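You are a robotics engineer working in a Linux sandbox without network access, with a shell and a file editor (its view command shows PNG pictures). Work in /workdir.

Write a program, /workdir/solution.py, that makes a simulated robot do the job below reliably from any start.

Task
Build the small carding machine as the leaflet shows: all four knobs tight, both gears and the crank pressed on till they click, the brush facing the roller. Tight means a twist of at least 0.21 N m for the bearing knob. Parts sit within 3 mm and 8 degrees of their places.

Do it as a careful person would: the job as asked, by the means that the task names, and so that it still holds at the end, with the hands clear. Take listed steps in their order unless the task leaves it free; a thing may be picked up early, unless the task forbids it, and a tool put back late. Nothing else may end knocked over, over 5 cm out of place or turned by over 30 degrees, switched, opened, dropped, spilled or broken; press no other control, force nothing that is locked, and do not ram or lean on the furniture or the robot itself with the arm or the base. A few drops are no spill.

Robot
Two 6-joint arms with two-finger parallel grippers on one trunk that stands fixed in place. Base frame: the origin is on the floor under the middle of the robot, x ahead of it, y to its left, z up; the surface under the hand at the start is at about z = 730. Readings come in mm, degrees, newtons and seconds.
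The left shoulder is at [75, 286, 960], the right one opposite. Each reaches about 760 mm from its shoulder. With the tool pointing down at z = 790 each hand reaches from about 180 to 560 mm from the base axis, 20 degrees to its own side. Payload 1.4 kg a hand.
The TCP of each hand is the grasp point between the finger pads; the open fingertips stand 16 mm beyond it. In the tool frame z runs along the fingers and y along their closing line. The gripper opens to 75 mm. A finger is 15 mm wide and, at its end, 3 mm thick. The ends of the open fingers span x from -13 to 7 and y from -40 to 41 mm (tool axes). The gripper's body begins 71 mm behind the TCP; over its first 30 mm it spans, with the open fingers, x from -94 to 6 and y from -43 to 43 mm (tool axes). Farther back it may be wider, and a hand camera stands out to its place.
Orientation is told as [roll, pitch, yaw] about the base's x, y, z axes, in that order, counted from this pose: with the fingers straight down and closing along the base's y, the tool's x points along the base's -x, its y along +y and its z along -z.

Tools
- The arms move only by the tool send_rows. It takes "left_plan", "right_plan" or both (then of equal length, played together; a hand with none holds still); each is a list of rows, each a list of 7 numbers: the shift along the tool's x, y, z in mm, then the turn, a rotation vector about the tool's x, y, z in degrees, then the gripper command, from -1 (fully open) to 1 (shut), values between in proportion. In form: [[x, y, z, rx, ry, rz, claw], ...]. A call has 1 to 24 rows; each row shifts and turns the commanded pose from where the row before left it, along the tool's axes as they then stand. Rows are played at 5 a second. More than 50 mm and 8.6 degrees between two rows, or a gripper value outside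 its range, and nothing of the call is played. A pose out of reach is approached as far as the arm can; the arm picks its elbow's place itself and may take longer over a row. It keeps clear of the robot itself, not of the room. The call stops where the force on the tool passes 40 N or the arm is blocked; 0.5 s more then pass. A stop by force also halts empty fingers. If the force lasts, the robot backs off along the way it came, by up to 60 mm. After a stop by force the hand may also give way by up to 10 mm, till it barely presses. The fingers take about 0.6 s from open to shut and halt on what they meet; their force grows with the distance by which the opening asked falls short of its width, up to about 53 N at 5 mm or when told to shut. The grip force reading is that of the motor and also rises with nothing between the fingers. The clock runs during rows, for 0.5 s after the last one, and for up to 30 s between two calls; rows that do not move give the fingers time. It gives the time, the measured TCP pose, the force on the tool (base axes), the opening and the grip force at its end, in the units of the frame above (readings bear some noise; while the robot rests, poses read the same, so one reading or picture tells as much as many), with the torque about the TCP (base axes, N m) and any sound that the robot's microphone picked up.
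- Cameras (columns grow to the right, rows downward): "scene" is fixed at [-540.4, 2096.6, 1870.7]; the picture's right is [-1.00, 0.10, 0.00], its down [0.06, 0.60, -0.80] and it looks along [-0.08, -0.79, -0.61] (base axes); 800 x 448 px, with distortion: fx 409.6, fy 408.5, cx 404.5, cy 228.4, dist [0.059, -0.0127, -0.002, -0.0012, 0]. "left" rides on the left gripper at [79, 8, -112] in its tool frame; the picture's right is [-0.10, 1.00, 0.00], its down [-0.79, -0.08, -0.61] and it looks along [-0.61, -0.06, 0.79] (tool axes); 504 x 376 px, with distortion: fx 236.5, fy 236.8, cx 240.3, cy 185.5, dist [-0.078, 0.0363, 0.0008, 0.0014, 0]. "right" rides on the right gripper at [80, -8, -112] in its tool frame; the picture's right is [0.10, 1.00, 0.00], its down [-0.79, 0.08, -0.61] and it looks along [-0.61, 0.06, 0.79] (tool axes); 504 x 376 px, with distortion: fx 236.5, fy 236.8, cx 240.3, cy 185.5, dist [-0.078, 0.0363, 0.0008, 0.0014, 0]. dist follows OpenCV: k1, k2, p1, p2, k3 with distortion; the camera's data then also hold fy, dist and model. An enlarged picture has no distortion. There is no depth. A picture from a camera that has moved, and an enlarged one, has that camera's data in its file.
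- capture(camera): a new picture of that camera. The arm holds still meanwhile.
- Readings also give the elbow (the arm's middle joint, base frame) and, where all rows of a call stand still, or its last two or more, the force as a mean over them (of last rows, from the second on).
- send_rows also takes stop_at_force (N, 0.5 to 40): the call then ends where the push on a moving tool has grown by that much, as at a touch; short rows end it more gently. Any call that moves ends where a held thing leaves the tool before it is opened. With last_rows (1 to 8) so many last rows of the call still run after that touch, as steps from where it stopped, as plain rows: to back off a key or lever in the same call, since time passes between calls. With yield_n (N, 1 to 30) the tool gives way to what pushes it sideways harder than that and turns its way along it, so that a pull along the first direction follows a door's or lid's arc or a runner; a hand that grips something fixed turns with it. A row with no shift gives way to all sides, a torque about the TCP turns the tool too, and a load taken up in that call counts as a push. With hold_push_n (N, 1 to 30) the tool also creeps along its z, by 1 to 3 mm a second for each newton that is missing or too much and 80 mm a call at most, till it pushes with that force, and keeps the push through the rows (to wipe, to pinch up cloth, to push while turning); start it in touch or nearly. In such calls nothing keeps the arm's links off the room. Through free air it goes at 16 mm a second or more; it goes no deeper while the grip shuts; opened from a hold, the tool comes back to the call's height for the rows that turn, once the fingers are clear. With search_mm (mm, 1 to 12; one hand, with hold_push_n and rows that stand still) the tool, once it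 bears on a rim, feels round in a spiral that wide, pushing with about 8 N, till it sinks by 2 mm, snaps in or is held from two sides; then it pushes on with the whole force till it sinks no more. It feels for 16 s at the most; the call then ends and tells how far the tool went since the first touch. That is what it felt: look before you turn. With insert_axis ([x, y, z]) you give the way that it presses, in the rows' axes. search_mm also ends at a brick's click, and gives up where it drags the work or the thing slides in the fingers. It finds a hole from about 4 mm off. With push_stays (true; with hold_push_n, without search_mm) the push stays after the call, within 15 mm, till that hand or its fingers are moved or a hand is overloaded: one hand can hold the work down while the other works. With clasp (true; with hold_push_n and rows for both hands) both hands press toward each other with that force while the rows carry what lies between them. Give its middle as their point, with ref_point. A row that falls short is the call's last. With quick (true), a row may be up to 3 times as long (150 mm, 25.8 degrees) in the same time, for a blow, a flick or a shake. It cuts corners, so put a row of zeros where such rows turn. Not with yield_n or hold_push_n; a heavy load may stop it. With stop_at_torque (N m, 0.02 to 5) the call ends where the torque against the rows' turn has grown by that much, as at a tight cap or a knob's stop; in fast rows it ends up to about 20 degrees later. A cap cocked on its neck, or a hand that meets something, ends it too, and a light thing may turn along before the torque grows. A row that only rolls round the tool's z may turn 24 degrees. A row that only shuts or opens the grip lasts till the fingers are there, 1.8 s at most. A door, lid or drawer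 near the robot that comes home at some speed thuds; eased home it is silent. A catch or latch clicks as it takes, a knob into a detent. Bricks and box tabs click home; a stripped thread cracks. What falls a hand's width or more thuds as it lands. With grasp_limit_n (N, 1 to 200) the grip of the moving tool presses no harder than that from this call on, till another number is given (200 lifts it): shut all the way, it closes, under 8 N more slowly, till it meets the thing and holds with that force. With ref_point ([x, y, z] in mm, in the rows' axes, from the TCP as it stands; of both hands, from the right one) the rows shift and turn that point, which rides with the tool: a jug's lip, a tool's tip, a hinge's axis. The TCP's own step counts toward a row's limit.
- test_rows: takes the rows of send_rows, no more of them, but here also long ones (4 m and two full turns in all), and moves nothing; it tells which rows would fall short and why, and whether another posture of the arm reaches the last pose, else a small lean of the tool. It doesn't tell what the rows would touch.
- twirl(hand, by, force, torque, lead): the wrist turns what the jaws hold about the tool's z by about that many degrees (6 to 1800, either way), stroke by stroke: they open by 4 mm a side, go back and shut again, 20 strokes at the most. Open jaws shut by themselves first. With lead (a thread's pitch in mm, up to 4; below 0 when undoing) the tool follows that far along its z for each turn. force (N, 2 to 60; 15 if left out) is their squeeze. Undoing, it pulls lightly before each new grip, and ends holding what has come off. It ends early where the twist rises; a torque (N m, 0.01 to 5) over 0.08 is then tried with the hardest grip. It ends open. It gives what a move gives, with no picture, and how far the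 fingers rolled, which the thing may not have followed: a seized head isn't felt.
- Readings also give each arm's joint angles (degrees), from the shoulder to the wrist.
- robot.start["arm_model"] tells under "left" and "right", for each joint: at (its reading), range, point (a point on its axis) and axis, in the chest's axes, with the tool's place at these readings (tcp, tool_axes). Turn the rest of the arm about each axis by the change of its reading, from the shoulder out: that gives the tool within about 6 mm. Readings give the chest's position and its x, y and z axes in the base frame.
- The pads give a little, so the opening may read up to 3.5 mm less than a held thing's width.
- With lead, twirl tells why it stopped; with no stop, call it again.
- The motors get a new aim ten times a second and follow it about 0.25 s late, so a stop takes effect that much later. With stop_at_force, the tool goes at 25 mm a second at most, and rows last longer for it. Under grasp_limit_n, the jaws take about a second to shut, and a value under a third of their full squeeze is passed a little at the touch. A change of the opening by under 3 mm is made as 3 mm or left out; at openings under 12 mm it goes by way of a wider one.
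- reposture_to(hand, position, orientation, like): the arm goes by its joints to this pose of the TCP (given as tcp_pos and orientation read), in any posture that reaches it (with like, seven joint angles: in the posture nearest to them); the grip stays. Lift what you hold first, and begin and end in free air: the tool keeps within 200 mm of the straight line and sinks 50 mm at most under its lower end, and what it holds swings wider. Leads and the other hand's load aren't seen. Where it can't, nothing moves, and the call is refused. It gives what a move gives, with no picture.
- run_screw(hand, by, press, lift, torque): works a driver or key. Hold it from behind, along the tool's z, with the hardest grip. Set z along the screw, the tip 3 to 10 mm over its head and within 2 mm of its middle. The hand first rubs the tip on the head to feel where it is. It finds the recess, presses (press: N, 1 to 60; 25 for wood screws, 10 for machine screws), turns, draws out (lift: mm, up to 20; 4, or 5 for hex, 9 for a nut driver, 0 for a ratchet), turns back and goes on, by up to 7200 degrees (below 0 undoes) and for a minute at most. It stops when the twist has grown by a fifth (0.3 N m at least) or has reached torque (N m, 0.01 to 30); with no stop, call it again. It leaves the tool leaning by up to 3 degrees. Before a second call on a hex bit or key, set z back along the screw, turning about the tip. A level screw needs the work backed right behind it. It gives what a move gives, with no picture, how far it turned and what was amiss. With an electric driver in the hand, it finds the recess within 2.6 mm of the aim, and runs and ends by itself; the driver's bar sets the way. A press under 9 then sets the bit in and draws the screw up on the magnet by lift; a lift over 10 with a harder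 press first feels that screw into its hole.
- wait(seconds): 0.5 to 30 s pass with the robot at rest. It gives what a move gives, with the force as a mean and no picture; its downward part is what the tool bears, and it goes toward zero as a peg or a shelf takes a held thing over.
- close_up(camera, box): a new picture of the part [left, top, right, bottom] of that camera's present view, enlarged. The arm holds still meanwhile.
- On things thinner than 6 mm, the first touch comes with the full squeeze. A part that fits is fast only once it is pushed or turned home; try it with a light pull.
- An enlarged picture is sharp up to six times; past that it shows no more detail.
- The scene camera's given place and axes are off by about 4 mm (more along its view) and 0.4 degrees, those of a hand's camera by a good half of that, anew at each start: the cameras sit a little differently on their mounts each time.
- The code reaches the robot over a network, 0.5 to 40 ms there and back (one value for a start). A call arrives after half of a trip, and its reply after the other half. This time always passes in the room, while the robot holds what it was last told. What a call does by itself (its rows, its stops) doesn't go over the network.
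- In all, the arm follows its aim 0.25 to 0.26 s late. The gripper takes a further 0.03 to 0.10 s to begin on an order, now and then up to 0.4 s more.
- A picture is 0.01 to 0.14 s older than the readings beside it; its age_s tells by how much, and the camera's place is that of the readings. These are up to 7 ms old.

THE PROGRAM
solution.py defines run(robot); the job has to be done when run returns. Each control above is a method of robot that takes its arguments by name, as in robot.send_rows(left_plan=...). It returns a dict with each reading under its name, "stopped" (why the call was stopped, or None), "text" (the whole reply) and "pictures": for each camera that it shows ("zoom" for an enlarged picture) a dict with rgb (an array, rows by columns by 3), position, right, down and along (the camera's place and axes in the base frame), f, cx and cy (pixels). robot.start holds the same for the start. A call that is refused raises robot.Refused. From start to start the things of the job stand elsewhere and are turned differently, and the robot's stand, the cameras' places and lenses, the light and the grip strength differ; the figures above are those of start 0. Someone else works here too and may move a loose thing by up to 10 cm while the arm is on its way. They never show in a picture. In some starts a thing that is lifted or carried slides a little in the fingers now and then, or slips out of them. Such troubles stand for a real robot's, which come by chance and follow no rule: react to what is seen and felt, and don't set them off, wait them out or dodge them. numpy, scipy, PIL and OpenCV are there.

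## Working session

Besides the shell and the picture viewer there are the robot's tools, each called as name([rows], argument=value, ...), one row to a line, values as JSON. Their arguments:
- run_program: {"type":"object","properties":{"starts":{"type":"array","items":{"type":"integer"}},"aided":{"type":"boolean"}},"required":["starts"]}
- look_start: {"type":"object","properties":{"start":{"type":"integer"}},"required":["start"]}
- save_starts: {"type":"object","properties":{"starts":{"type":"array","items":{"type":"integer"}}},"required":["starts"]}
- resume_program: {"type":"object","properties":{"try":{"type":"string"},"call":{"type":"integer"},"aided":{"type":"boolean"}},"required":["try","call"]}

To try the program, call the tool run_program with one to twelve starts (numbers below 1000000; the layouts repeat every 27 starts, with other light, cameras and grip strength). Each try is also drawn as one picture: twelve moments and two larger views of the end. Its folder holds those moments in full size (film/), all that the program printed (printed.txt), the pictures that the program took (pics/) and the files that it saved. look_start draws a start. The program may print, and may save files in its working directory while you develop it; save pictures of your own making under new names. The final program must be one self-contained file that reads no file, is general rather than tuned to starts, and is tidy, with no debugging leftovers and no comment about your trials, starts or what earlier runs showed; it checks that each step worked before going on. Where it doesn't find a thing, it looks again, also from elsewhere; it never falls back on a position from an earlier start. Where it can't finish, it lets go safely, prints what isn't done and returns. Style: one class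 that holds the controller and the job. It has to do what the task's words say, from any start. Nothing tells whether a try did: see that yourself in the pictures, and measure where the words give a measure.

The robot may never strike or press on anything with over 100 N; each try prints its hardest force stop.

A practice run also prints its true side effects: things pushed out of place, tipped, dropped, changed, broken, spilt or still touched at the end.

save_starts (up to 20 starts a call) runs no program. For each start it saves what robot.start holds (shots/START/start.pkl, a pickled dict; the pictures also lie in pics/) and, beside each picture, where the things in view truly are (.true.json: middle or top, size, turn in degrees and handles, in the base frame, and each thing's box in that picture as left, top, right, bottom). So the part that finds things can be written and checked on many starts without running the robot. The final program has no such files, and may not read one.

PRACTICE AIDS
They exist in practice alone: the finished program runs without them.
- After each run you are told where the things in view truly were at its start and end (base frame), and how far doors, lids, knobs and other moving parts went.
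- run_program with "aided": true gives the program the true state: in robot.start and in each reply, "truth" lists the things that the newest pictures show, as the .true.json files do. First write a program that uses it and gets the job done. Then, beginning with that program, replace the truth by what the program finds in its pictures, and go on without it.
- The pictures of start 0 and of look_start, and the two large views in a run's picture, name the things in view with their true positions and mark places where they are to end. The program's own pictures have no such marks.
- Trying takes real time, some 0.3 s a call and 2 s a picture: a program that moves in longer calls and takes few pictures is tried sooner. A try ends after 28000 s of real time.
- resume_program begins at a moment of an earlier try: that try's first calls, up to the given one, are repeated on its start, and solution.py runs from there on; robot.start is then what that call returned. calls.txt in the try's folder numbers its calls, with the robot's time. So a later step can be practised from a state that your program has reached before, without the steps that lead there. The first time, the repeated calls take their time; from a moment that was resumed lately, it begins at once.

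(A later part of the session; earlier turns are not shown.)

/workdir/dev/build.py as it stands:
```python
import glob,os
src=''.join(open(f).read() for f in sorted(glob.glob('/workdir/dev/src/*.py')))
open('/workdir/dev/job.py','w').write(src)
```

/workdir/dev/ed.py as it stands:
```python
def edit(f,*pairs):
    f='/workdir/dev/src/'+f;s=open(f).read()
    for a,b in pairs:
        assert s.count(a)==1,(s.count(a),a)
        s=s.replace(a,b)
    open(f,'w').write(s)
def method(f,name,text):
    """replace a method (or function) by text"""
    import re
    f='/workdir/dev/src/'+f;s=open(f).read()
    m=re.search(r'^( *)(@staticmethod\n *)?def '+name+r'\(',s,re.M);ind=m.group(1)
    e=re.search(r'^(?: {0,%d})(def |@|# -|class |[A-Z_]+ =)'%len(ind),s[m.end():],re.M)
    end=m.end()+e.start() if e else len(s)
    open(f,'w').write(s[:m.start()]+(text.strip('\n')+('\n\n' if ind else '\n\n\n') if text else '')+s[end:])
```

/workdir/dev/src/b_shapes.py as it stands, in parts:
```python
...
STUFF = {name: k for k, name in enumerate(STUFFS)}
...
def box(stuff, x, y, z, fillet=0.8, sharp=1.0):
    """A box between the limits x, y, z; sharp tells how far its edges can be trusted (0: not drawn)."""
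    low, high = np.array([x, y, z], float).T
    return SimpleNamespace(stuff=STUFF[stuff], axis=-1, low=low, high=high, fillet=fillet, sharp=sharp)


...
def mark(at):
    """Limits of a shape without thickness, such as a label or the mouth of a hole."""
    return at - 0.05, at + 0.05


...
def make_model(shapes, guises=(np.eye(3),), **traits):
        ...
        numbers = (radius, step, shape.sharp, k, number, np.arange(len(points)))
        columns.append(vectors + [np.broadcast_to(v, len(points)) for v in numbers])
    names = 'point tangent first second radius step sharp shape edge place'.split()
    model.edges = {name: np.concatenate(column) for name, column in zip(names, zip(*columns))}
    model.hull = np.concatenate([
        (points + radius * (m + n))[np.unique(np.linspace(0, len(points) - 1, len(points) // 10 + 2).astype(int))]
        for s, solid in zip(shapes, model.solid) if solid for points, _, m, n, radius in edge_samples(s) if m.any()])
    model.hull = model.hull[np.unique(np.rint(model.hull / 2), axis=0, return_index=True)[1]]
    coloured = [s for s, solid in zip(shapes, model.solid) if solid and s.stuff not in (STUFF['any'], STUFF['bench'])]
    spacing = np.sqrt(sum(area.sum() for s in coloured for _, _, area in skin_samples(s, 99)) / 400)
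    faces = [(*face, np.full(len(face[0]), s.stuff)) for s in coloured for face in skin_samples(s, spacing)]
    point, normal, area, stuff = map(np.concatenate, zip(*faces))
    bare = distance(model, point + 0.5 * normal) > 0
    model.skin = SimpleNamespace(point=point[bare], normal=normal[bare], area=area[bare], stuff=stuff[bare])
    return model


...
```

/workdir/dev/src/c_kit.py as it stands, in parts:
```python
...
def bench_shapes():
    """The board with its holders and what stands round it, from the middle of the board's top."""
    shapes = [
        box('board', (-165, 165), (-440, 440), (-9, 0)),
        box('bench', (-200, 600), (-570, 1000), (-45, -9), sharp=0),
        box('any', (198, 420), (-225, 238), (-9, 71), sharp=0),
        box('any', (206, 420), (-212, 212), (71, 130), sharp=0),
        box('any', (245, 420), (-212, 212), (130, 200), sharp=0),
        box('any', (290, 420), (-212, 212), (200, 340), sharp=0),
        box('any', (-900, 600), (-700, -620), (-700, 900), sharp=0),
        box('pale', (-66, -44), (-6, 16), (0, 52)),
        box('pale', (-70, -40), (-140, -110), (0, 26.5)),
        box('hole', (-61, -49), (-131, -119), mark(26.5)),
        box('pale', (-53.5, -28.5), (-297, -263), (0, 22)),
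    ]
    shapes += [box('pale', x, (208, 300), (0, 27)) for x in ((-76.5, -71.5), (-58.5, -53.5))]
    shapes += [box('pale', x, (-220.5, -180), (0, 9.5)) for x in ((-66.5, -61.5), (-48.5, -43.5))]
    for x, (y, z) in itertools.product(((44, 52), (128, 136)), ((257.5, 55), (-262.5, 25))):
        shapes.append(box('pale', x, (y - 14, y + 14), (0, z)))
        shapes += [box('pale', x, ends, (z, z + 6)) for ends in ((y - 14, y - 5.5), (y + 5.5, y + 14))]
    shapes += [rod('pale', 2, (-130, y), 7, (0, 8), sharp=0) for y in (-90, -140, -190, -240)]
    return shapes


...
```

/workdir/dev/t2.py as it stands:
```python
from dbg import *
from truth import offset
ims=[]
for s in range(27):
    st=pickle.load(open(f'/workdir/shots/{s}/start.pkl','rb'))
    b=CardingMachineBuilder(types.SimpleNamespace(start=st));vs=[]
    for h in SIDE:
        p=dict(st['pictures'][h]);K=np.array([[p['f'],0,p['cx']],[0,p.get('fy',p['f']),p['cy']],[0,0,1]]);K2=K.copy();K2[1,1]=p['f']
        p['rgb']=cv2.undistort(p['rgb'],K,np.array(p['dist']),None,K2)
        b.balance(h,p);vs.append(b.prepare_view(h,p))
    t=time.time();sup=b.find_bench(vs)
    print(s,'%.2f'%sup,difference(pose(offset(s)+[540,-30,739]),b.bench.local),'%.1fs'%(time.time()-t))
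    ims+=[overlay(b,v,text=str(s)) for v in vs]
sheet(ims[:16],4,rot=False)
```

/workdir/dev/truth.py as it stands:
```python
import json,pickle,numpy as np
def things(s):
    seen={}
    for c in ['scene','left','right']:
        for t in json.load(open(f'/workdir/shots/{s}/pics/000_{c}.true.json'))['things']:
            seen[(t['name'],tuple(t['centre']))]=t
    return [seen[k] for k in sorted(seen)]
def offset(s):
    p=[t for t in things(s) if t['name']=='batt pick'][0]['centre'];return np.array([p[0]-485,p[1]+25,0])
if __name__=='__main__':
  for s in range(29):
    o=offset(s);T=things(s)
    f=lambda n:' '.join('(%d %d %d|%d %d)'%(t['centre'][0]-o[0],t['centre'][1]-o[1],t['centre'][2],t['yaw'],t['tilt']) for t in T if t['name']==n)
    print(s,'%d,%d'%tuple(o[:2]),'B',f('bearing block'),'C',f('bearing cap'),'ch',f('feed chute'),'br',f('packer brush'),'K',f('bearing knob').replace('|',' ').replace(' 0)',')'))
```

run_program(starts=[0])

```text
start 0: the program ran to its end; ended at 58 s after 38 calls; force stops 0; side effects: none; picture: runs/017_start0/film.png
truly, at the start (base frame, mm): feed chute middle [385.0, 249.0, 749.0], turned -92.0 degrees; bearing block middle [606.0, 329.0, 747.0], turned -8.0 degrees; bearing cap middle [502.0, -372.0, 746.0], turned 3.0 degrees; brass washer middle [410.0, -120.0, 749.0], turned -90.0 degrees; brass washer middle [410.0, -170.0, 749.0], turned -90.0 degrees; bearing block middle [620.0, 430.0, 739.0], turned 0.0 degrees; bearing cap middle [505.0, -477.0, 744.0], turned 173.0 degrees; brass washer middle [410.0, -220.0, 749.0], turned -90.0 degrees; brass washer middle [410.0, -270.0, 749.0], turned -90.0 degrees; large carding roller middle [617.0, 227.0, 798.0], turned -90.0 degrees; small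 carding roller middle [624.0, -293.0, 768.0], turned -90.0 degrees; packer brush middle [459.0, 21.0, 766.0], turned 46.0 degrees; batt pick middle [485.0, -25.0, 793.0], turned -90.0 degrees; bearing knob middle [512.0, 207.0, 755.0], turned -162.0 degrees; bearing knob middle [360.0, 92.0, 746.0], turned 125.0 degrees; bearing knob middle [364.0, -141.0, 746.0], turned 175.0 degrees
truly, at the end (base frame, mm): feed chute middle [385.0, 249.0, 749.0], turned -92.0 degrees; bearing block middle [606.0, 329.0, 747.0], turned -8.0 degrees; bearing cap middle [502.0, -372.0, 746.0], turned 3.0 degrees; brass washer middle [410.0, -120.0, 749.0], turned -90.0 degrees; brass washer middle [410.0, -170.0, 749.0], turned -90.0 degrees; bearing block middle [620.0, 430.0, 739.0], turned 0.0 degrees; bearing cap middle [505.0, -477.0, 744.0], turned 173.0 degrees; brass washer middle [410.0, -220.0, 749.0], turned -90.0 degrees; brass washer middle [410.0, -270.0, 749.0], turned -90.0 degrees; large carding roller middle [617.0, 227.0, 798.0], turned -90.0 degrees; small carding roller middle [624.0, -293.0, 768.0], turned -90.0 degrees; packer brush middle [459.0, 21.0, 766.0], turned 46.0 degrees; batt pick middle [485.0, -25.0, 793.0], turned -90.0 degrees; bearing knob middle [512.0, 207.0, 755.0], turned -162.0 degrees; bearing knob middle [360.0, 92.0, 746.0], turned 125.0 degrees; bearing knob middle [364.0, -141.0, 746.0], turned 175.0 degrees
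True [547.54 -21.43 739.67]
left -90 130 [ 0.64 -0.21 -0.74] 0.2 8.0 bench 0.52/228 frame 0.88/256 large gear 0.73/59 pick 0.79/24
left 130 130 [ 0.63 -0.24 -0.74] 0.2 10.8 bench 0.67/62 frame 0.92/334 large roller 0.76/116
left 130 390 [ 0.63  0.23 -0.74] 0.1 12.7 bench 0.87/131 large roller 0.76/86
left -90 390 [ 0.51  0.43 -0.75] 0.1 15.1 bench 0.69/196 large gear 0.69/54
left -90 130 [ 0.64  0.53 -0.55] 0.2 17.9 bench 0.54/290 frame 0.91/120 large roller 0.54/63 large gear 0.46/28 pick 0.79/30
left 130 130 [ 0.64  0.54 -0.54] 0.2 20.2 bench 0.80/50 frame 0.89/302 large roller 0.31/32
left 130 390 [ 0.73 -0.61 -0.31] 0.2 25.6 bench 0.30/179 frame 0.90/133 large roller 0.63/68
left -90 390 [ 0.73 -0.61 -0.31] 0.2 28.0 bench 0.26/273 frame 0.87/144 large roller 0.59/63 large gear 0.76/55 pick 0.99/11
right -90 130 [ 0.66 -0.   -0.75] 0.2 33.5 bench 0.66/290 frame 0.91/242 small roller 0.89/13 small gear 0.71/31 crank 0.67/38 pick 0.89/18 washer 0.68/27 washer 0.67/28 washer 0.75/26 washer 0.74/28
right 130 130 [ 0.68 -0.01 -0.74] 0.2 36.3 bench 0.87/80 frame 0.90/392 small roller 0.71/66
right 130 390 [ 0.67  0.   -0.74] 0.1 39.0 bench 0.82/153 small roller 0.74/60
right -90 390 [ 0.52 -0.43 -0.74] 0.1 41.2 bench 0.53/176 crank 0.84/40 washer 0.78/35
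right -90 130 [ 0.65 -0.54 -0.54] 0.2 44.1 bench 0.60/345 frame 0.95/151 small roller 0.52/33 small gear 0.62/29 crank 0.68/19 pick 0.82/33 washer 0.72/29 washer 0.85/28 washer 0.75/23 washer 0.79/21
right 130 130 [ 0.42  0.72 -0.55] 0.2 49.0 bench 0.81/69 frame 0.85/409 small roller 0.84/46 large roller 0.69/10
right 130 390 [ 0.64  0.54 -0.55] 0.1 51.5 bench 0.51/146 frame 0.74/162 small roller 0.68/51
right -90 390 [ 0.9   0.32 -0.3 ] 0.2 55.2 bench 0.37/250 frame 0.91/176 small roller 0.58/29 small gear 0.68/24 crank 0.77/30 washer 0.74/17 washer 0.79/18 washer 0.80/18
[543.02 -10.38 741.52]
```

View /workdir/runs/017_start0/s.png

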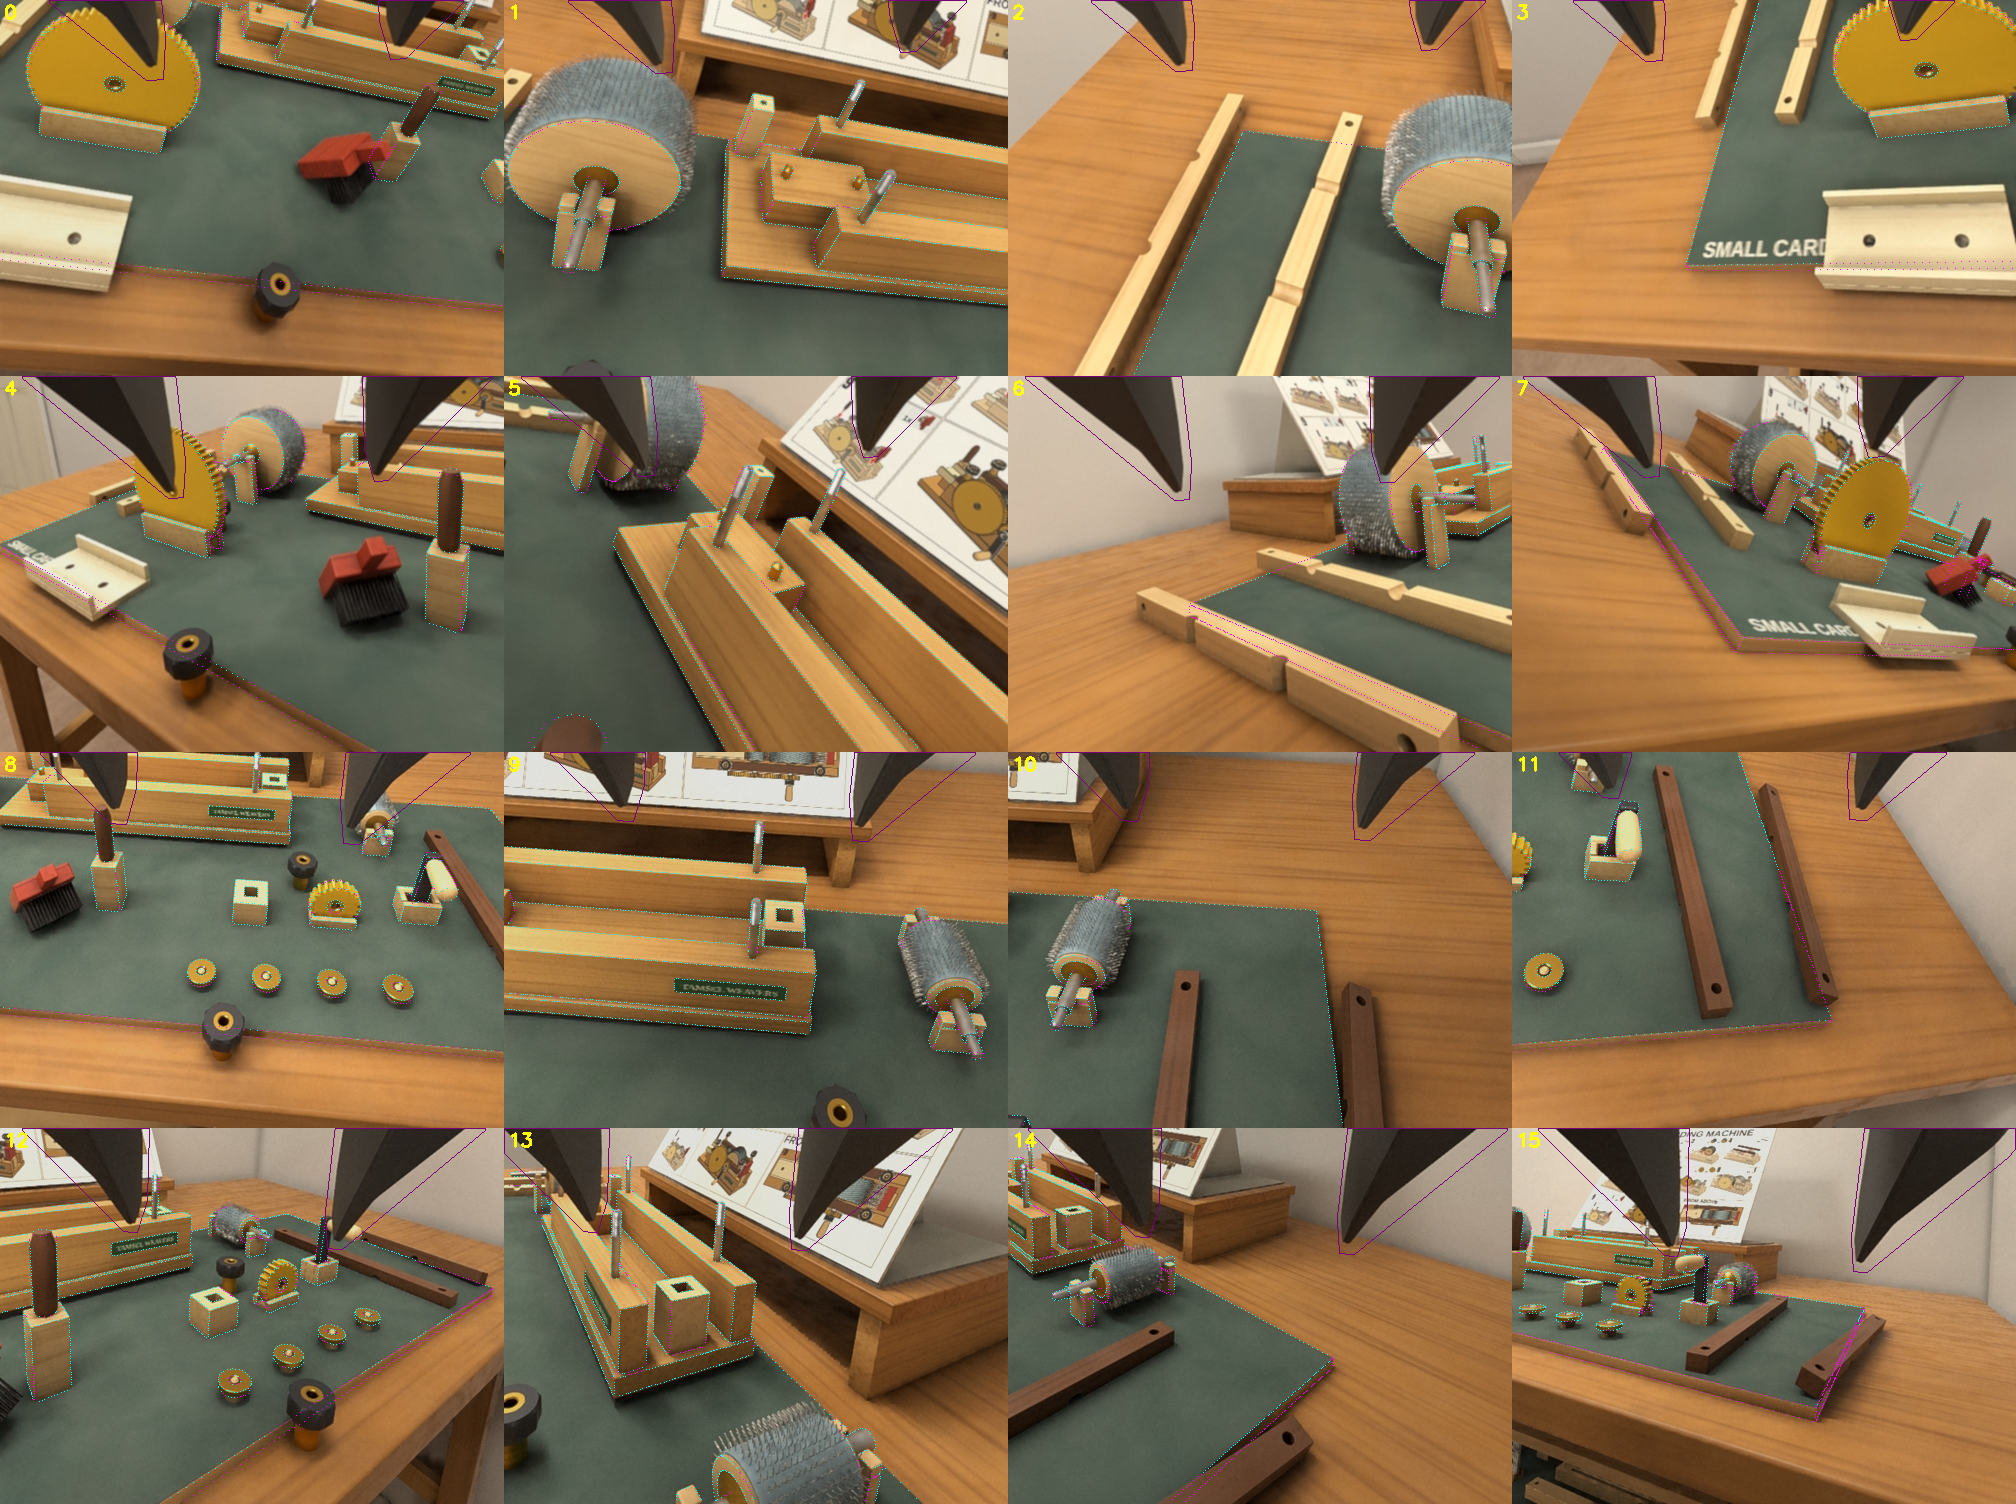

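```bash
cd /workdir/dev; cat > e1.py <<'E'
from ed import *
edit('b_shapes.py',("[s for s, solid in zip(shapes, model.solid) if solid and s.stuff not in (STUFF['any'], STUFF['bench'])]","[s for s in shapes if s.stuff not in (STUFF['any'], STUFF['bench'], STUFF['hole'])]"))
edit('c_kit.py',("        box('board', (-165, 165), (-440, 440), (-9, 0)),\n","        box('board', (-165, 165), (-440, 440), mark(0)),\n        box('bench', (-165, 165), (-440, 440), (-9, 0), sharp=0),\n"))
E
python3 e1.py; python3 build.py; python3 t2.py | head -3
```

```text
0 1.00 [ 5.46  9.38  0.6  -0.02  0.01  1.76] 1.9s
1 1.00 [-1.69  1.25 -0.08 -0.01  0.   -0.4 ] 1.8s
2 1.00 [ 7.55  2.    0.93 -0.01  0.01  0.6 ] 1.7s
```

run_program(starts=[1,2,3,4,5,6,7,8,9,10,11,12])

```text
start 1: the program ran to its end; ended at 59 s after 38 calls; force stops 0; side effects: none; picture: runs/018_start1/film.png
truly, at the start (base frame, mm): feed chute middle [361.0, 179.0, 749.0], turned 0.0 degrees; bearing block middle [395.0, 478.0, 747.0], turned 0.0 degrees; bearing cap middle [395.0, -238.0, 746.0], turned 0.0 degrees; brass washer middle [260.0, 30.0, 749.0], turned -90.0 degrees; brass washer middle [260.0, -20.0, 749.0], turned -90.0 degrees; bearing block middle [384.0, 559.0, 747.0], turned -2.0 degrees; bearing cap middle [395.0, -286.0, 746.0], turned 0.0 degrees; brass washer middle [260.0, -70.0, 749.0], turned -90.0 degrees; brass washer middle [260.0, -120.0, 749.0], turned -90.0 degrees; large carding roller middle [467.0, 377.0, 798.0], turned -90.0 degrees; small carding roller middle [474.0, -143.0, 768.0], turned -90.0 degrees; packer brush middle [332.0, 46.0, 756.0], turned 37.0 degrees; batt pick middle [335.0, 125.0, 793.0], turned -90.0 degrees; bearing knob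 middle [251.0, 392.0, 755.0], turned 120.0 degrees; bearing knob middle [252.0, 323.0, 755.0], turned 139.0 degrees; bearing knob middle [395.0, 245.0, 755.0], turned -97.0 degrees
truly, at the end (base frame, mm): feed chute middle [361.0, 179.0, 749.0], turned 0.0 degrees; bearing block middle [395.0, 478.0, 747.0], turned 0.0 degrees; bearing cap middle [395.0, -238.0, 746.0], turned 0.0 degrees; brass washer middle [260.0, 30.0, 749.0], turned -90.0 degrees; brass washer middle [260.0, -20.0, 749.0], turned -90.0 degrees; bearing block middle [384.0, 559.0, 747.0], turned -2.0 degrees; bearing cap middle [395.0, -286.0, 746.0], turned 0.0 degrees; brass washer middle [260.0, -70.0, 749.0], turned -90.0 degrees; brass washer middle [260.0, -120.0, 749.0], turned -90.0 degrees; large carding roller middle [467.0, 377.0, 798.0], turned -90.0 degrees; small carding roller middle [474.0, -143.0, 768.0], turned -90.0 degrees; packer brush middle [332.0, 46.0, 756.0], turned 37.0 degrees; batt pick middle [335.0, 125.0, 793.0], turned -90.0 degrees; bearing knob middle [251.0, 392.0, 755.0], turned 120.0 degrees; bearing knob middle [252.0, 323.0, 755.0], turned 139.0 degrees; bearing knob middle [395.0, 245.0, 755.0], turned -97.0 degrees
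True [387.62 122.79 739.03]
left -90 130 [ 0.21 -0.06 -0.98] 0.2 8.1 bench 0.79/248 frame 0.96/84 large roller 0.66/33 large gear 0.72/42 washer 0.73/24
left 130 130 [ 0.52 -0.43 -0.74] 0.2 10.2 bench 0.84/73 frame 0.87/414 large roller 0.82/116
left 130 390 [ 0.67 -0.01 -0.75] 0.1 12.4 bench 0.68/115 large roller 0.76/84
left -90 390 [ 0.16  0.13 -0.98] 0.1 14.8 bench 0.76/180 large roller 0.87/24 large gear 0.74/30
left -90 130 [ 0.11 -0.67 -0.74] 0.2 17.4 bench 0.77/264 frame 0.91/156 large roller 0.86/68 large gear 0.75/81 small gear 0.54/18 pick 0.59/20 washer 0.64/11
left 130 130 [ 0.11 -0.19 -0.98] 0.1 20.8 bench 0.66/184 frame 0.75/291 large roller 0.75/72 large gear 0.73/16
left 130 390 [ 0.64 -0.54 -0.55] 0.1 24.3 bench 0.61/138 frame 0.78/91 large roller 0.55/63
left -90 390 [ 0.95 -0.01 -0.31] 0.1 27.4 bench 0.50/175 frame 0.01/15 large roller 0.54/18 large gear 0.48/57
right -90 130 [-0.12  0.66 -0.74] 0.2 34.9 bench 0.73/228 frame 0.85/159 small gear 0.48/45 crank 0.78/33 pick 0.65/16 washer 0.78/23 washer 0.77/27 washer 0.72/30 washer 0.62/34
right 130 130 [ 0.14  0.83 -0.55] 0.2 37.2 bench 0.62/218 frame 0.54/398 small roller 0.74/87 pick 0.66/15
right 130 390 [ 0.51  0.43 -0.74] 0.1 40.1 bench 0.86/154 frame 0.59/58 small roller 0.65/57
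right -90 390 [ 0.62  0.23 -0.75] 0.2 43.2 bench 0.53/275 frame 0.95/19 small roller 0.74/32 small gear 0.56/30 crank 0.65/43 washer 0.03/22 washer 0.03/23
right -90 130 [ 0.42  0.73 -0.55] 0.2 45.7 bench 0.74/325 frame 0.84/239 small roller 0.81/33 small gear 0.44/40 crank 0.67/56 washer 0.79/23 washer 0.77/28 washer 0.87/30 washer 0.87/33
right 130 130 [ 0.67  0.01 -0.74] 0.2 49.5 bench 0.80/88 frame 0.85/385 small roller 0.72/62
right 130 390 [ 0.42 -0.73 -0.54] 0.1 52.4 bench 0.67/127 small roller 0.78/51
right -90 390 [ 0.33 -0.58 -0.75] 0.1 54.7 bench 0.95/171 small roller 0.78/34 crank 0.80/53
[381.33 126.14 740.76]

start 2: the program ran to its end; ended at 53 s after 38 calls; force stops 0; side effects: none; picture: runs/018_start2/film.png
truly, at the start (base frame, mm): feed chute middle [499.0, 89.0, 749.0], turned 73.0 degrees; bearing block middle [545.0, 328.0, 747.0], turned 0.0 degrees; bearing cap middle [633.0, -417.0, 746.0], turned 1.0 degrees; brass washer middle [410.0, -120.0, 749.0], turned -90.0 degrees; brass washer middle [410.0, -170.0, 749.0], turned -90.0 degrees; bearing block middle [458.0, 424.0, 739.0], turned -3.0 degrees; bearing cap middle [476.0, -496.0, 739.0], turned -4.0 degrees; brass washer middle [410.0, -220.0, 749.0], turned -90.0 degrees; brass washer middle [410.0, -270.0, 749.0], turned -90.0 degrees; large carding roller middle [617.0, 227.0, 798.0], turned -90.0 degrees; small carding roller middle [624.0, -293.0, 768.0], turned -90.0 degrees; packer brush middle [441.0, -130.0, 768.0], turned -137.0 degrees; batt pick middle [485.0, -25.0, 793.0], turned -90.0 degrees; bearing knob middle [419.0, 225.0, 755.0], turned 32.0 degrees; bearing knob middle [367.0, 150.0, 746.0], turned -74.0 degrees; bearing knob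 middle [386.0, 38.0, 755.0], turned 87.0 degrees
truly, at the end (base frame, mm): feed chute middle [499.0, 89.0, 749.0], turned 73.0 degrees; bearing block middle [545.0, 328.0, 747.0], turned 0.0 degrees; bearing cap middle [633.0, -417.0, 746.0], turned 1.0 degrees; brass washer middle [410.0, -120.0, 749.0], turned -90.0 degrees; brass washer middle [410.0, -170.0, 749.0], turned -90.0 degrees; bearing block middle [458.0, 424.0, 739.0], turned -3.0 degrees; bearing cap middle [476.0, -496.0, 739.0], turned -4.0 degrees; brass washer middle [410.0, -220.0, 749.0], turned -90.0 degrees; brass washer middle [410.0, -270.0, 749.0], turned -90.0 degrees; large carding roller middle [617.0, 227.0, 798.0], turned -90.0 degrees; small carding roller middle [624.0, -293.0, 768.0], turned -90.0 degrees; packer brush middle [441.0, -130.0, 768.0], turned -137.0 degrees; batt pick middle [485.0, -25.0, 793.0], turned -90.0 degrees; bearing knob middle [419.0, 225.0, 755.0], turned 32.0 degrees; bearing knob middle [367.0, 150.0, 746.0], turned -74.0 degrees; bearing knob middle [386.0, 38.0, 755.0], turned 87.0 degrees
True [547.83 -27.26 739.97]
left -90 130 [ 0.64 -0.24 -0.73] 0.2 7.2 bench 0.86/188 frame 0.91/127 large gear 0.65/57 pick 0.74/23
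left 130 130 [ 0.63 -0.22 -0.74] 0.2 9.8 bench 0.65/64 frame 0.85/339 large roller 0.66/107 large gear 0.45/23
left 130 390 [ 0.63  0.23 -0.74] 0.1 11.7 bench 0.87/147 large roller 0.74/84 large gear 0.31/14
left -90 390 [ 0.35  0.29 -0.89] 0.1 13.5 bench 0.92/209 large roller 0.71/61 large gear 0.69/53
left -90 130 [ 0.64  0.53 -0.55] 0.2 16.6 bench 0.85/263 frame 0.87/127 large roller 0.54/61 large gear 0.52/26 pick 0.82/30
left 130 130 [ 0.65  0.54 -0.54] 0.2 18.9 bench 0.75/48 frame 0.87/307 large roller 0.32/26 pick 0.41/19
left 130 390 [ 0.74 -0.61 -0.29] 0.2 24.2 bench 0.56/158 frame 0.85/130 large roller 0.62/67
left -90 390 [ 0.73 -0.62 -0.3 ] 0.2 26.7 bench 0.54/283 frame 0.92/144 large roller 0.56/60 large gear 0.66/54 pick 1.00/11
right -90 130 [ 0.66  0.   -0.75] 0.2 32.1 bench 0.79/263 frame 0.90/218 small gear 0.76/32 crank 0.79/39 pick 0.70/20 washer 0.48/27 washer 0.56/28 washer 0.69/27 washer 0.67/28
right 130 130 [ 0.67 -0.01 -0.74] 0.2 34.9 bench 0.83/85 frame 0.88/399 small roller 0.68/66
right 130 390 [ 0.68  0.   -0.74] 0.1 37.6 bench 0.84/153 small roller 0.72/62
right -90 390 [ 0.67 -0.   -0.74] 0.2 40.3 bench 0.83/210 frame 0.75/82 small roller 0.57/29 small gear 0.64/31 crank 0.70/34 washer 0.63/24
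right -90 130 [ 0.23  0.4  -0.89] 0.2 43.2 bench 0.75/245 frame 0.83/215 small roller 0.72/23 small gear 0.59/36 crank 0.55/45 pick 0.60/15 washer 0.25/28 washer 0.59/30 washer 0.86/32
right 130 130 [ 0.42  0.72 -0.55] 0.2 45.6 bench 0.72/74 frame 0.80/417 small roller 0.82/43
right 130 390 [ 0.89  0.33 -0.3 ] 0.1 48.3 bench 0.77/137 frame 0.67/90 small roller 0.68/48
right -90 390 [ 0.89  0.33 -0.3 ] 0.2 50.8 bench 0.80/228 frame 0.81/174 small roller 0.56/30 small gear 0.66/23 crank 0.75/31 washer 0.46/19 washer 0.81/18 washer 0.72/18
[541.37 -17.23 739.5 ]

start 3: the program ran to its end; ended at 58 s after 39 calls; force stops 0; side effects: none; picture: runs/018_start3/film.png
truly, at the start (base frame, mm): feed chute middle [335.0, 125.0, 749.0], turned -90.0 degrees; bearing block middle [516.0, 392.0, 747.0], turned 7.0 degrees; bearing cap middle [395.0, -338.0, 746.0], turned 0.0 degrees; brass washer middle [260.0, -70.0, 749.0], turned -90.0 degrees; brass washer middle [260.0, -120.0, 749.0], turned -90.0 degrees; bearing block middle [371.0, 486.0, 738.0], turned 0.0 degrees; bearing cap middle [405.0, -428.0, 744.0], turned -170.0 degrees; brass washer middle [260.0, -170.0, 749.0], turned -90.0 degrees; brass washer middle [260.0, -220.0, 749.0], turned -90.0 degrees; large carding roller middle [467.0, 278.0, 798.0], turned -90.0 degrees; small carding roller middle [474.0, -242.0, 768.0], turned -90.0 degrees; packer brush middle [362.0, -33.0, 758.0], turned 78.0 degrees; batt pick middle [335.0, 25.0, 793.0], turned -90.0 degrees; bearing knob middle [260.0, 276.0, 755.0], turned -180.0 degrees; bearing knob middle [396.0, 53.0, 755.0], turned 8.0 degrees; bearing knob middle [227.0, 107.0, 755.0], turned -114.0 degrees
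truly, at the end (base frame, mm): feed chute middle [335.0, 125.0, 749.0], turned -90.0 degrees; bearing block middle [516.0, 392.0, 747.0], turned 7.0 degrees; bearing cap middle [395.0, -338.0, 746.0], turned 0.0 degrees; brass washer middle [260.0, -70.0, 749.0], turned -90.0 degrees; brass washer middle [260.0, -120.0, 749.0], turned -90.0 degrees; bearing block middle [371.0, 486.0, 738.0], turned 0.0 degrees; bearing cap middle [405.0, -428.0, 744.0], turned -170.0 degrees; brass washer middle [260.0, -170.0, 749.0], turned -90.0 degrees; brass washer middle [260.0, -220.0, 749.0], turned -90.0 degrees; large carding roller middle [467.0, 278.0, 798.0], turned -90.0 degrees; small carding roller middle [474.0, -242.0, 768.0], turned -90.0 degrees; packer brush middle [362.0, -33.0, 758.0], turned 78.0 degrees; batt pick middle [335.0, 25.0, 793.0], turned -90.0 degrees; bearing knob middle [260.0, 276.0, 755.0], turned -180.0 degrees; bearing knob middle [396.0, 53.0, 755.0], turned 8.0 degrees; bearing knob middle [227.0, 107.0, 755.0], turned -114.0 degrees
True [388.16  18.09 738.29]
left -90 130 [ 0.35 -0.3  -0.89] 0.2 7.9 bench 0.87/291 frame 0.95/92 large roller 0.70/24 large gear 0.63/58 pick 0.39/19 washer 0.66/22
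left 130 130 [ 0.51 -0.43 -0.74] 0.2 10.5 bench 0.69/52 frame 0.90/415 large roller 0.75/100
left 130 390 [ 0.72 -0.61 -0.33] 0.2 13.6 bench 0.67/142 frame 0.75/38 large roller 0.66/83
left -90 390 [ 0.51 -0.44 -0.74] 0.1 15.9 bench 0.90/229 frame 0.89/90 large roller 0.66/56 large gear 0.65/53
left -90 130 [-0.11 -0.67 -0.73] 0.2 18.8 bench 0.75/244 frame 0.89/169 large roller 0.80/56 large gear 0.44/87 pick 0.66/20 washer 0.66/17 washer 0.69/14 washer 0.64/13 washer 0.62/12
left 130 130 [ 0.1  -0.19 -0.98] 0.2 21.8 bench 0.62/181 frame 0.79/282 large roller 0.62/71 large gear 0.74/15
left 130 390 [ 0.45 -0.   -0.89] 0.1 24.7 bench 0.85/121 large roller 0.57/50
left -90 390 [ 0.17  0.13 -0.98] 0.1 27.0 bench 0.88/184 large roller 0.86/26 large gear 0.65/41
right -90 130 [ 0.63  0.23 -0.74] 0.2 31.8 bench 0.58/272 frame 0.90/165 small roller 0.77/40 small gear 0.74/35 crank 0.77/29 pick 0.43/13 washer 0.83/27 washer 0.74/31 washer 0.78/33 washer 0.77/32
right 130 130 [ 0.67 -0.01 -0.74] 0.2 34.5 bench 0.87/86 frame 0.92/393 small roller 0.76/61
right 130 390 [ 0.51 -0.43 -0.74] 0.1 36.8 bench 0.74/152 small roller 0.75/77
right -90 390 [ 0.51 -0.43 -0.74] 0.1 39.3 bench 0.87/190 small roller 0.79/44 crank 0.82/42 washer 0.88/36
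right -90 130 [ 0.16 -0.13 -0.98] 0.2 41.6 bench 0.78/220 frame 0.93/235 small roller 0.77/33 small gear 0.66/27 crank 0.75/42 washer 0.55/25 washer 0.90/30 washer 0.90/26
right 130 130 [ 0.15  0.82 -0.56] 0.2 48.0 bench 0.58/239 frame 0.72/380 small roller 0.78/91 large roller 0.54/16 pick 0.57/18
right 130 390 [ 0.51  0.43 -0.74] 0.1 50.5 bench 0.66/143 frame 0.80/77 small roller 0.69/51
right -90 390 [ 0.79  0.28 -0.55] 0.2 54.4 bench 0.41/273 frame 0.72/130 small roller 0.59/32 small gear 0.43/25 crank 0.69/32 washer 0.01/18 washer 0.00/20 washer 0.01/22
[385.12  24.08 740.53]

start 4: the program ran to its end; ended at 57 s after 38 calls; force stops 0; side effects: none; picture: runs/018_start4/film.png
truly, at the start (base frame, mm): feed chute middle [355.0, 60.0, 749.0], turned 16.0 degrees; bearing block middle [310.0, 319.0, 747.0], turned -2.0 degrees; bearing cap middle [395.0, -388.0, 746.0], turned 0.0 degrees; brass washer middle [260.0, -120.0, 749.0], turned -90.0 degrees; brass washer middle [260.0, -170.0, 749.0], turned -90.0 degrees; bearing block middle [330.0, 387.0, 747.0], turned -178.0 degrees; bearing cap middle [426.0, -481.0, 745.0], turned 22.0 degrees; brass washer middle [260.0, -220.0, 749.0], turned -90.0 degrees; brass washer middle [260.0, -270.0, 749.0], turned -90.0 degrees; large carding roller middle [467.0, 227.0, 798.0], turned -90.0 degrees; small carding roller middle [474.0, -293.0, 768.0], turned -90.0 degrees; packer brush middle [387.0, -256.0, 766.0], turned -118.0 degrees; batt pick middle [335.0, -25.0, 793.0], turned -90.0 degrees; bearing knob middle [215.0, 193.0, 746.0], turned -34.0 degrees; bearing knob middle [399.0, -14.0, 755.0], turned -101.0 degrees; bearing knob middle [250.0, 2.0, 755.0], turned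 28.0 degrees
truly, at the end (base frame, mm): feed chute middle [355.0, 60.0, 749.0], turned 16.0 degrees; bearing block middle [310.0, 319.0, 747.0], turned -2.0 degrees; bearing cap middle [395.0, -388.0, 746.0], turned 0.0 degrees; brass washer middle [260.0, -120.0, 749.0], turned -90.0 degrees; brass washer middle [260.0, -170.0, 749.0], turned -90.0 degrees; bearing block middle [330.0, 387.0, 747.0], turned -178.0 degrees; bearing cap middle [426.0, -481.0, 745.0], turned 22.0 degrees; brass washer middle [260.0, -220.0, 749.0], turned -90.0 degrees; brass washer middle [260.0, -270.0, 749.0], turned -90.0 degrees; large carding roller middle [467.0, 227.0, 798.0], turned -90.0 degrees; small carding roller middle [474.0, -293.0, 768.0], turned -90.0 degrees; packer brush middle [387.0, -256.0, 766.0], turned -118.0 degrees; batt pick middle [335.0, -25.0, 793.0], turned -90.0 degrees; bearing knob middle [215.0, 193.0, 746.0], turned -34.0 degrees; bearing knob middle [399.0, -14.0, 755.0], turned -101.0 degrees; bearing knob middle [250.0, 2.0, 755.0], turned 28.0 degrees
True [400.1  -33.21 740.83]
left -90 130 [ 0.35 -0.29 -0.89] 0.2 7.8 bench 0.90/294 frame 0.97/97 small roller 0.28/11 large roller 0.88/30 large gear 0.66/59 pick 0.91/20 washer 0.66/22
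left 130 130 [ 0.63 -0.23 -0.74] 0.2 9.8 bench 0.77/68 frame 0.92/328 large roller 0.83/112 large gear 0.34/27
left 130 390 [ 0.63  0.23 -0.74] 0.1 11.8 bench 0.96/132 large roller 0.82/91 large gear 0.27/11
left -90 390 [ 0.23  0.39 -0.89] 0.1 13.7 bench 0.79/190 large roller 0.84/48 large gear 0.66/47
left -90 130 [-0.14 -0.83 -0.54] 0.2 18.8 bench 0.74/245 frame 0.84/222 large roller 0.77/12 large gear 0.51/85 crank 0.93/14 pick 0.68/17 washer 0.62/12 washer 0.68/13 washer 0.54/13 washer 0.70/13
left 130 130 [ 0.14 -0.83 -0.54] 0.2 21.3 bench 0.69/280 frame 0.69/325 small roller 0.42/16 large roller 0.72/120 pick 0.76/17 washer 0.69/11 washer 0.68/12
left 130 390 [ 0.73 -0.61 -0.31] 0.1 24.3 bench 0.91/147 frame 0.82/51 large roller 0.66/88
left -90 390 [ 0.51 -0.43 -0.74] 0.1 26.6 bench 0.82/224 frame 0.81/78 large roller 0.65/44 large gear 0.62/52
right -90 130 [ 0.63  0.23 -0.74] 0.3 31.6 bench 0.49/274 frame 0.86/152 small roller 0.74/42 small gear 0.54/35 crank 0.64/29 pick 0.46/15 washer 0.70/28 washer 0.64/30 washer 0.77/31 washer 0.66/34
right 130 130 [ 0.67  0.   -0.74] 0.2 34.0 bench 0.77/103 frame 0.81/390 small roller 0.73/58
right 130 390 [ 0.51 -0.43 -0.74] 0.1 36.4 bench 0.73/150 small roller 0.68/67
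right -90 390 [ 0.51 -0.43 -0.74] 0.1 38.9 bench 0.71/202 small roller 0.74/46 crank 0.76/44 washer 0.78/36
right -90 130 [ 0.21  0.   -0.98] 0.2 41.2 bench 0.78/231 frame 0.93/201 small roller 0.66/35 small gear 0.45/23 crank 0.76/32 pick 0.67/24 washer 0.61/27 washer 0.67/30 washer 0.92/27 washer 0.92/22
right 130 130 [ 0.12  0.65 -0.75] 0.2 46.2 bench 0.48/223 frame 0.60/396 large roller 0.35/38 pick 0.67/15
right 130 390 [ 0.51  0.43 -0.74] 0.1 48.9 bench 0.71/148 frame 0.76/72 small roller 0.63/48
right -90 390 [ 0.78  0.28 -0.55] 0.2 53.3 bench 0.48/282 frame 0.75/127 small roller 0.52/30 large roller 0.23/10 small gear 0.39/25 crank 0.41/35 washer 0.00/18 washer 0.00/20 washer 0.00/21
[402.69 -32.6  739.6 ]

start 5: the program ran to its end; ended at 52 s after 39 calls; force stops 0; side effects: none; picture: runs/018_start5/film.png
truly, at the start (base frame, mm): feed chute middle [435.0, 175.0, 749.0], turned -90.0 degrees; bearing block middle [345.0, 410.0, 747.0], turned 93.0 degrees; bearing cap middle [495.0, -288.0, 746.0], turned 0.0 degrees; brass washer middle [360.0, -20.0, 749.0], turned -90.0 degrees; brass washer middle [360.0, -70.0, 749.0], turned -90.0 degrees; bearing block middle [462.0, 509.0, 747.0], turned -125.0 degrees; bearing cap middle [559.0, -323.0, 746.0], turned 179.0 degrees; brass washer middle [360.0, -120.0, 749.0], turned -90.0 degrees; brass washer middle [360.0, -170.0, 749.0], turned -90.0 degrees; large carding roller middle [567.0, 327.0, 798.0], turned -90.0 degrees; small carding roller middle [574.0, -193.0, 768.0], turned -90.0 degrees; packer brush middle [491.0, 40.0, 758.0], turned 6.0 degrees; batt pick middle [435.0, 75.0, 793.0], turned -90.0 degrees; bearing knob middle [362.0, 203.0, 755.0], turned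 -139.0 degrees; bearing knob middle [496.0, -98.0, 755.0], turned 155.0 degrees; bearing knob middle [354.0, 90.0, 755.0], turned 149.0 degrees
truly, at the end (base frame, mm): feed chute middle [435.0, 175.0, 749.0], turned -90.0 degrees; bearing block middle [345.0, 410.0, 747.0], turned 93.0 degrees; bearing cap middle [495.0, -288.0, 746.0], turned 0.0 degrees; brass washer middle [360.0, -20.0, 749.0], turned -90.0 degrees; brass washer middle [360.0, -70.0, 749.0], turned -90.0 degrees; bearing block middle [462.0, 509.0, 747.0], turned -125.0 degrees; bearing cap middle [559.0, -323.0, 746.0], turned 179.0 degrees; brass washer middle [360.0, -120.0, 749.0], turned -90.0 degrees; brass washer middle [360.0, -170.0, 749.0], turned -90.0 degrees; large carding roller middle [567.0, 327.0, 798.0], turned -90.0 degrees; small carding roller middle [574.0, -193.0, 768.0], turned -90.0 degrees; packer brush middle [491.0, 40.0, 758.0], turned 6.0 degrees; batt pick middle [435.0, 75.0, 793.0], turned -90.0 degrees; bearing knob middle [362.0, 203.0, 755.0], turned -139.0 degrees; bearing knob middle [496.0, -98.0, 755.0], turned 155.0 degrees; bearing knob middle [354.0, 90.0, 755.0], turned 149.0 degrees
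True [496.12  68.76 739.65]
left -90 130 [ 0.64 -0.23 -0.74] 0.2 6.8 bench 0.94/199 frame 0.78/232 large roller 0.90/11 large gear 0.82/57 pick 0.48/24
left 130 130 [ 0.63 -0.23 -0.74] 0.2 9.4 bench 0.78/71 frame 0.80/335 large roller 0.79/106 large gear 0.38/25
left 130 390 [ 0.63  0.23 -0.74] 0.1 11.3 bench 0.89/131 large roller 0.79/84 large gear 0.35/13
left -90 390 [ 0.35  0.29 -0.89] 0.1 13.2 bench 0.93/179 large gear 0.78/59
left -90 130 [ 0.64  0.53 -0.55] 0.2 16.6 bench 0.86/267 frame 0.73/121 large roller 0.61/59 large gear 0.58/26 pick 0.84/31
left 130 130 [ 0.65  0.53 -0.54] 0.2 18.9 bench 0.84/48 frame 0.81/300 large roller 0.46/30
left 130 390 [ 0.42  0.73 -0.54] 0.2 21.1 bench 0.84/109 large roller 0.71/131
left -90 390 [-0.11  0.66 -0.74] 0.1 23.1 bench 0.74/118 large gear 0.41/41
right -90 130 [ 0.63  0.23 -0.74] 0.3 29.3 bench 0.77/271 frame 0.75/174 small roller 0.69/44 small gear 0.63/36 crank 0.71/28 pick 0.69/12 washer 0.82/28 washer 0.78/29 washer 0.85/30 washer 0.86/31
right 130 130 [ 0.64  0.22 -0.74] 0.2 31.8 bench 0.81/112 frame 0.73/396 small roller 0.58/74
right 130 390 [ 0.63 -0.23 -0.74] 0.1 33.9 bench 0.79/166 small roller 0.70/82
right -90 390 [ 0.52 -0.43 -0.74] 0.2 36.2 bench 0.81/195 small roller 0.76/44 crank 0.73/42 washer 0.87/37
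right -90 130 [ 0.17 -0.14 -0.98] 0.2 38.5 bench 0.77/224 frame 0.77/232 small roller 0.63/36 small gear 0.64/28 crank 0.73/41 washer 0.56/23 washer 0.84/28 washer 0.85/28
right 130 130 [ 0.17  0.94 -0.3 ] 0.2 44.7 bench 0.55/248 frame 0.65/215 small roller 0.68/88 large roller 0.52/26 large gear 0.53/13 pick 1.00/10
right 130 390 [ 0.65  0.55 -0.53] 0.1 47.0 bench 0.80/145 frame 0.68/161 small roller 0.70/47
right -90 390 [ 0.79  0.29 -0.54] 0.2 49.7 bench 0.75/292 frame 0.57/141 small roller 0.55/34 large roller 0.23/10 small gear 0.51/25 crank 0.69/34 washer 0.82/19 washer 0.84/20 washer 0.82/22
[492.67  69.97 740.09]

start 6: the program ran to its end; ended at 54 s after 38 calls; force stops 0; side effects: none; picture: runs/018_start6/film.png
truly, at the start (base frame, mm): feed chute middle [385.0, 225.0, 749.0], turned -90.0 degrees; bearing block middle [445.0, 478.0, 747.0], turned 0.0 degrees; bearing cap middle [569.0, -237.0, 746.0], turned 175.0 degrees; brass washer middle [310.0, 30.0, 749.0], turned -90.0 degrees; brass washer middle [310.0, -20.0, 749.0], turned -90.0 degrees; bearing block middle [386.0, 553.0, 747.0], turned 7.0 degrees; bearing cap middle [379.0, -315.0, 746.0], turned -100.0 degrees; brass washer middle [310.0, -70.0, 749.0], turned -90.0 degrees; brass washer middle [310.0, -120.0, 749.0], turned -90.0 degrees; large carding roller middle [517.0, 378.0, 798.0], turned -90.0 degrees; small carding roller middle [524.0, -142.0, 768.0], turned -90.0 degrees; packer brush middle [434.0, 24.0, 763.0], turned 48.0 degrees; batt pick middle [385.0, 125.0, 793.0], turned -90.0 degrees; bearing knob middle [328.0, 167.0, 755.0], turned -178.0 degrees; bearing knob middle [289.0, 429.0, 755.0], turned 4.0 degrees; bearing knob middle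 [335.0, 356.0, 755.0], turned 46.0 degrees
truly, at the end (base frame, mm): feed chute middle [385.0, 225.0, 749.0], turned -90.0 degrees; bearing block middle [445.0, 478.0, 747.0], turned 0.0 degrees; bearing cap middle [569.0, -237.0, 746.0], turned 175.0 degrees; brass washer middle [310.0, 30.0, 749.0], turned -90.0 degrees; brass washer middle [310.0, -20.0, 749.0], turned -90.0 degrees; bearing block middle [386.0, 553.0, 747.0], turned 7.0 degrees; bearing cap middle [379.0, -315.0, 746.0], turned -100.0 degrees; brass washer middle [310.0, -70.0, 749.0], turned -90.0 degrees; brass washer middle [310.0, -120.0, 749.0], turned -90.0 degrees; large carding roller middle [517.0, 378.0, 798.0], turned -90.0 degrees; small carding roller middle [524.0, -142.0, 768.0], turned -90.0 degrees; packer brush middle [434.0, 24.0, 763.0], turned 48.0 degrees; batt pick middle [385.0, 125.0, 793.0], turned -90.0 degrees; bearing knob middle [328.0, 167.0, 755.0], turned -178.0 degrees; bearing knob middle [289.0, 429.0, 755.0], turned 4.0 degrees; bearing knob middle [335.0, 356.0, 755.0], turned 46.0 degrees
True [433.88 116.98 737.26]
left -90 130 [ 0.43 -0.15 -0.89] 0.2 7.7 bench 0.83/195 frame 0.87/152 large gear 0.69/62 pick 0.86/25
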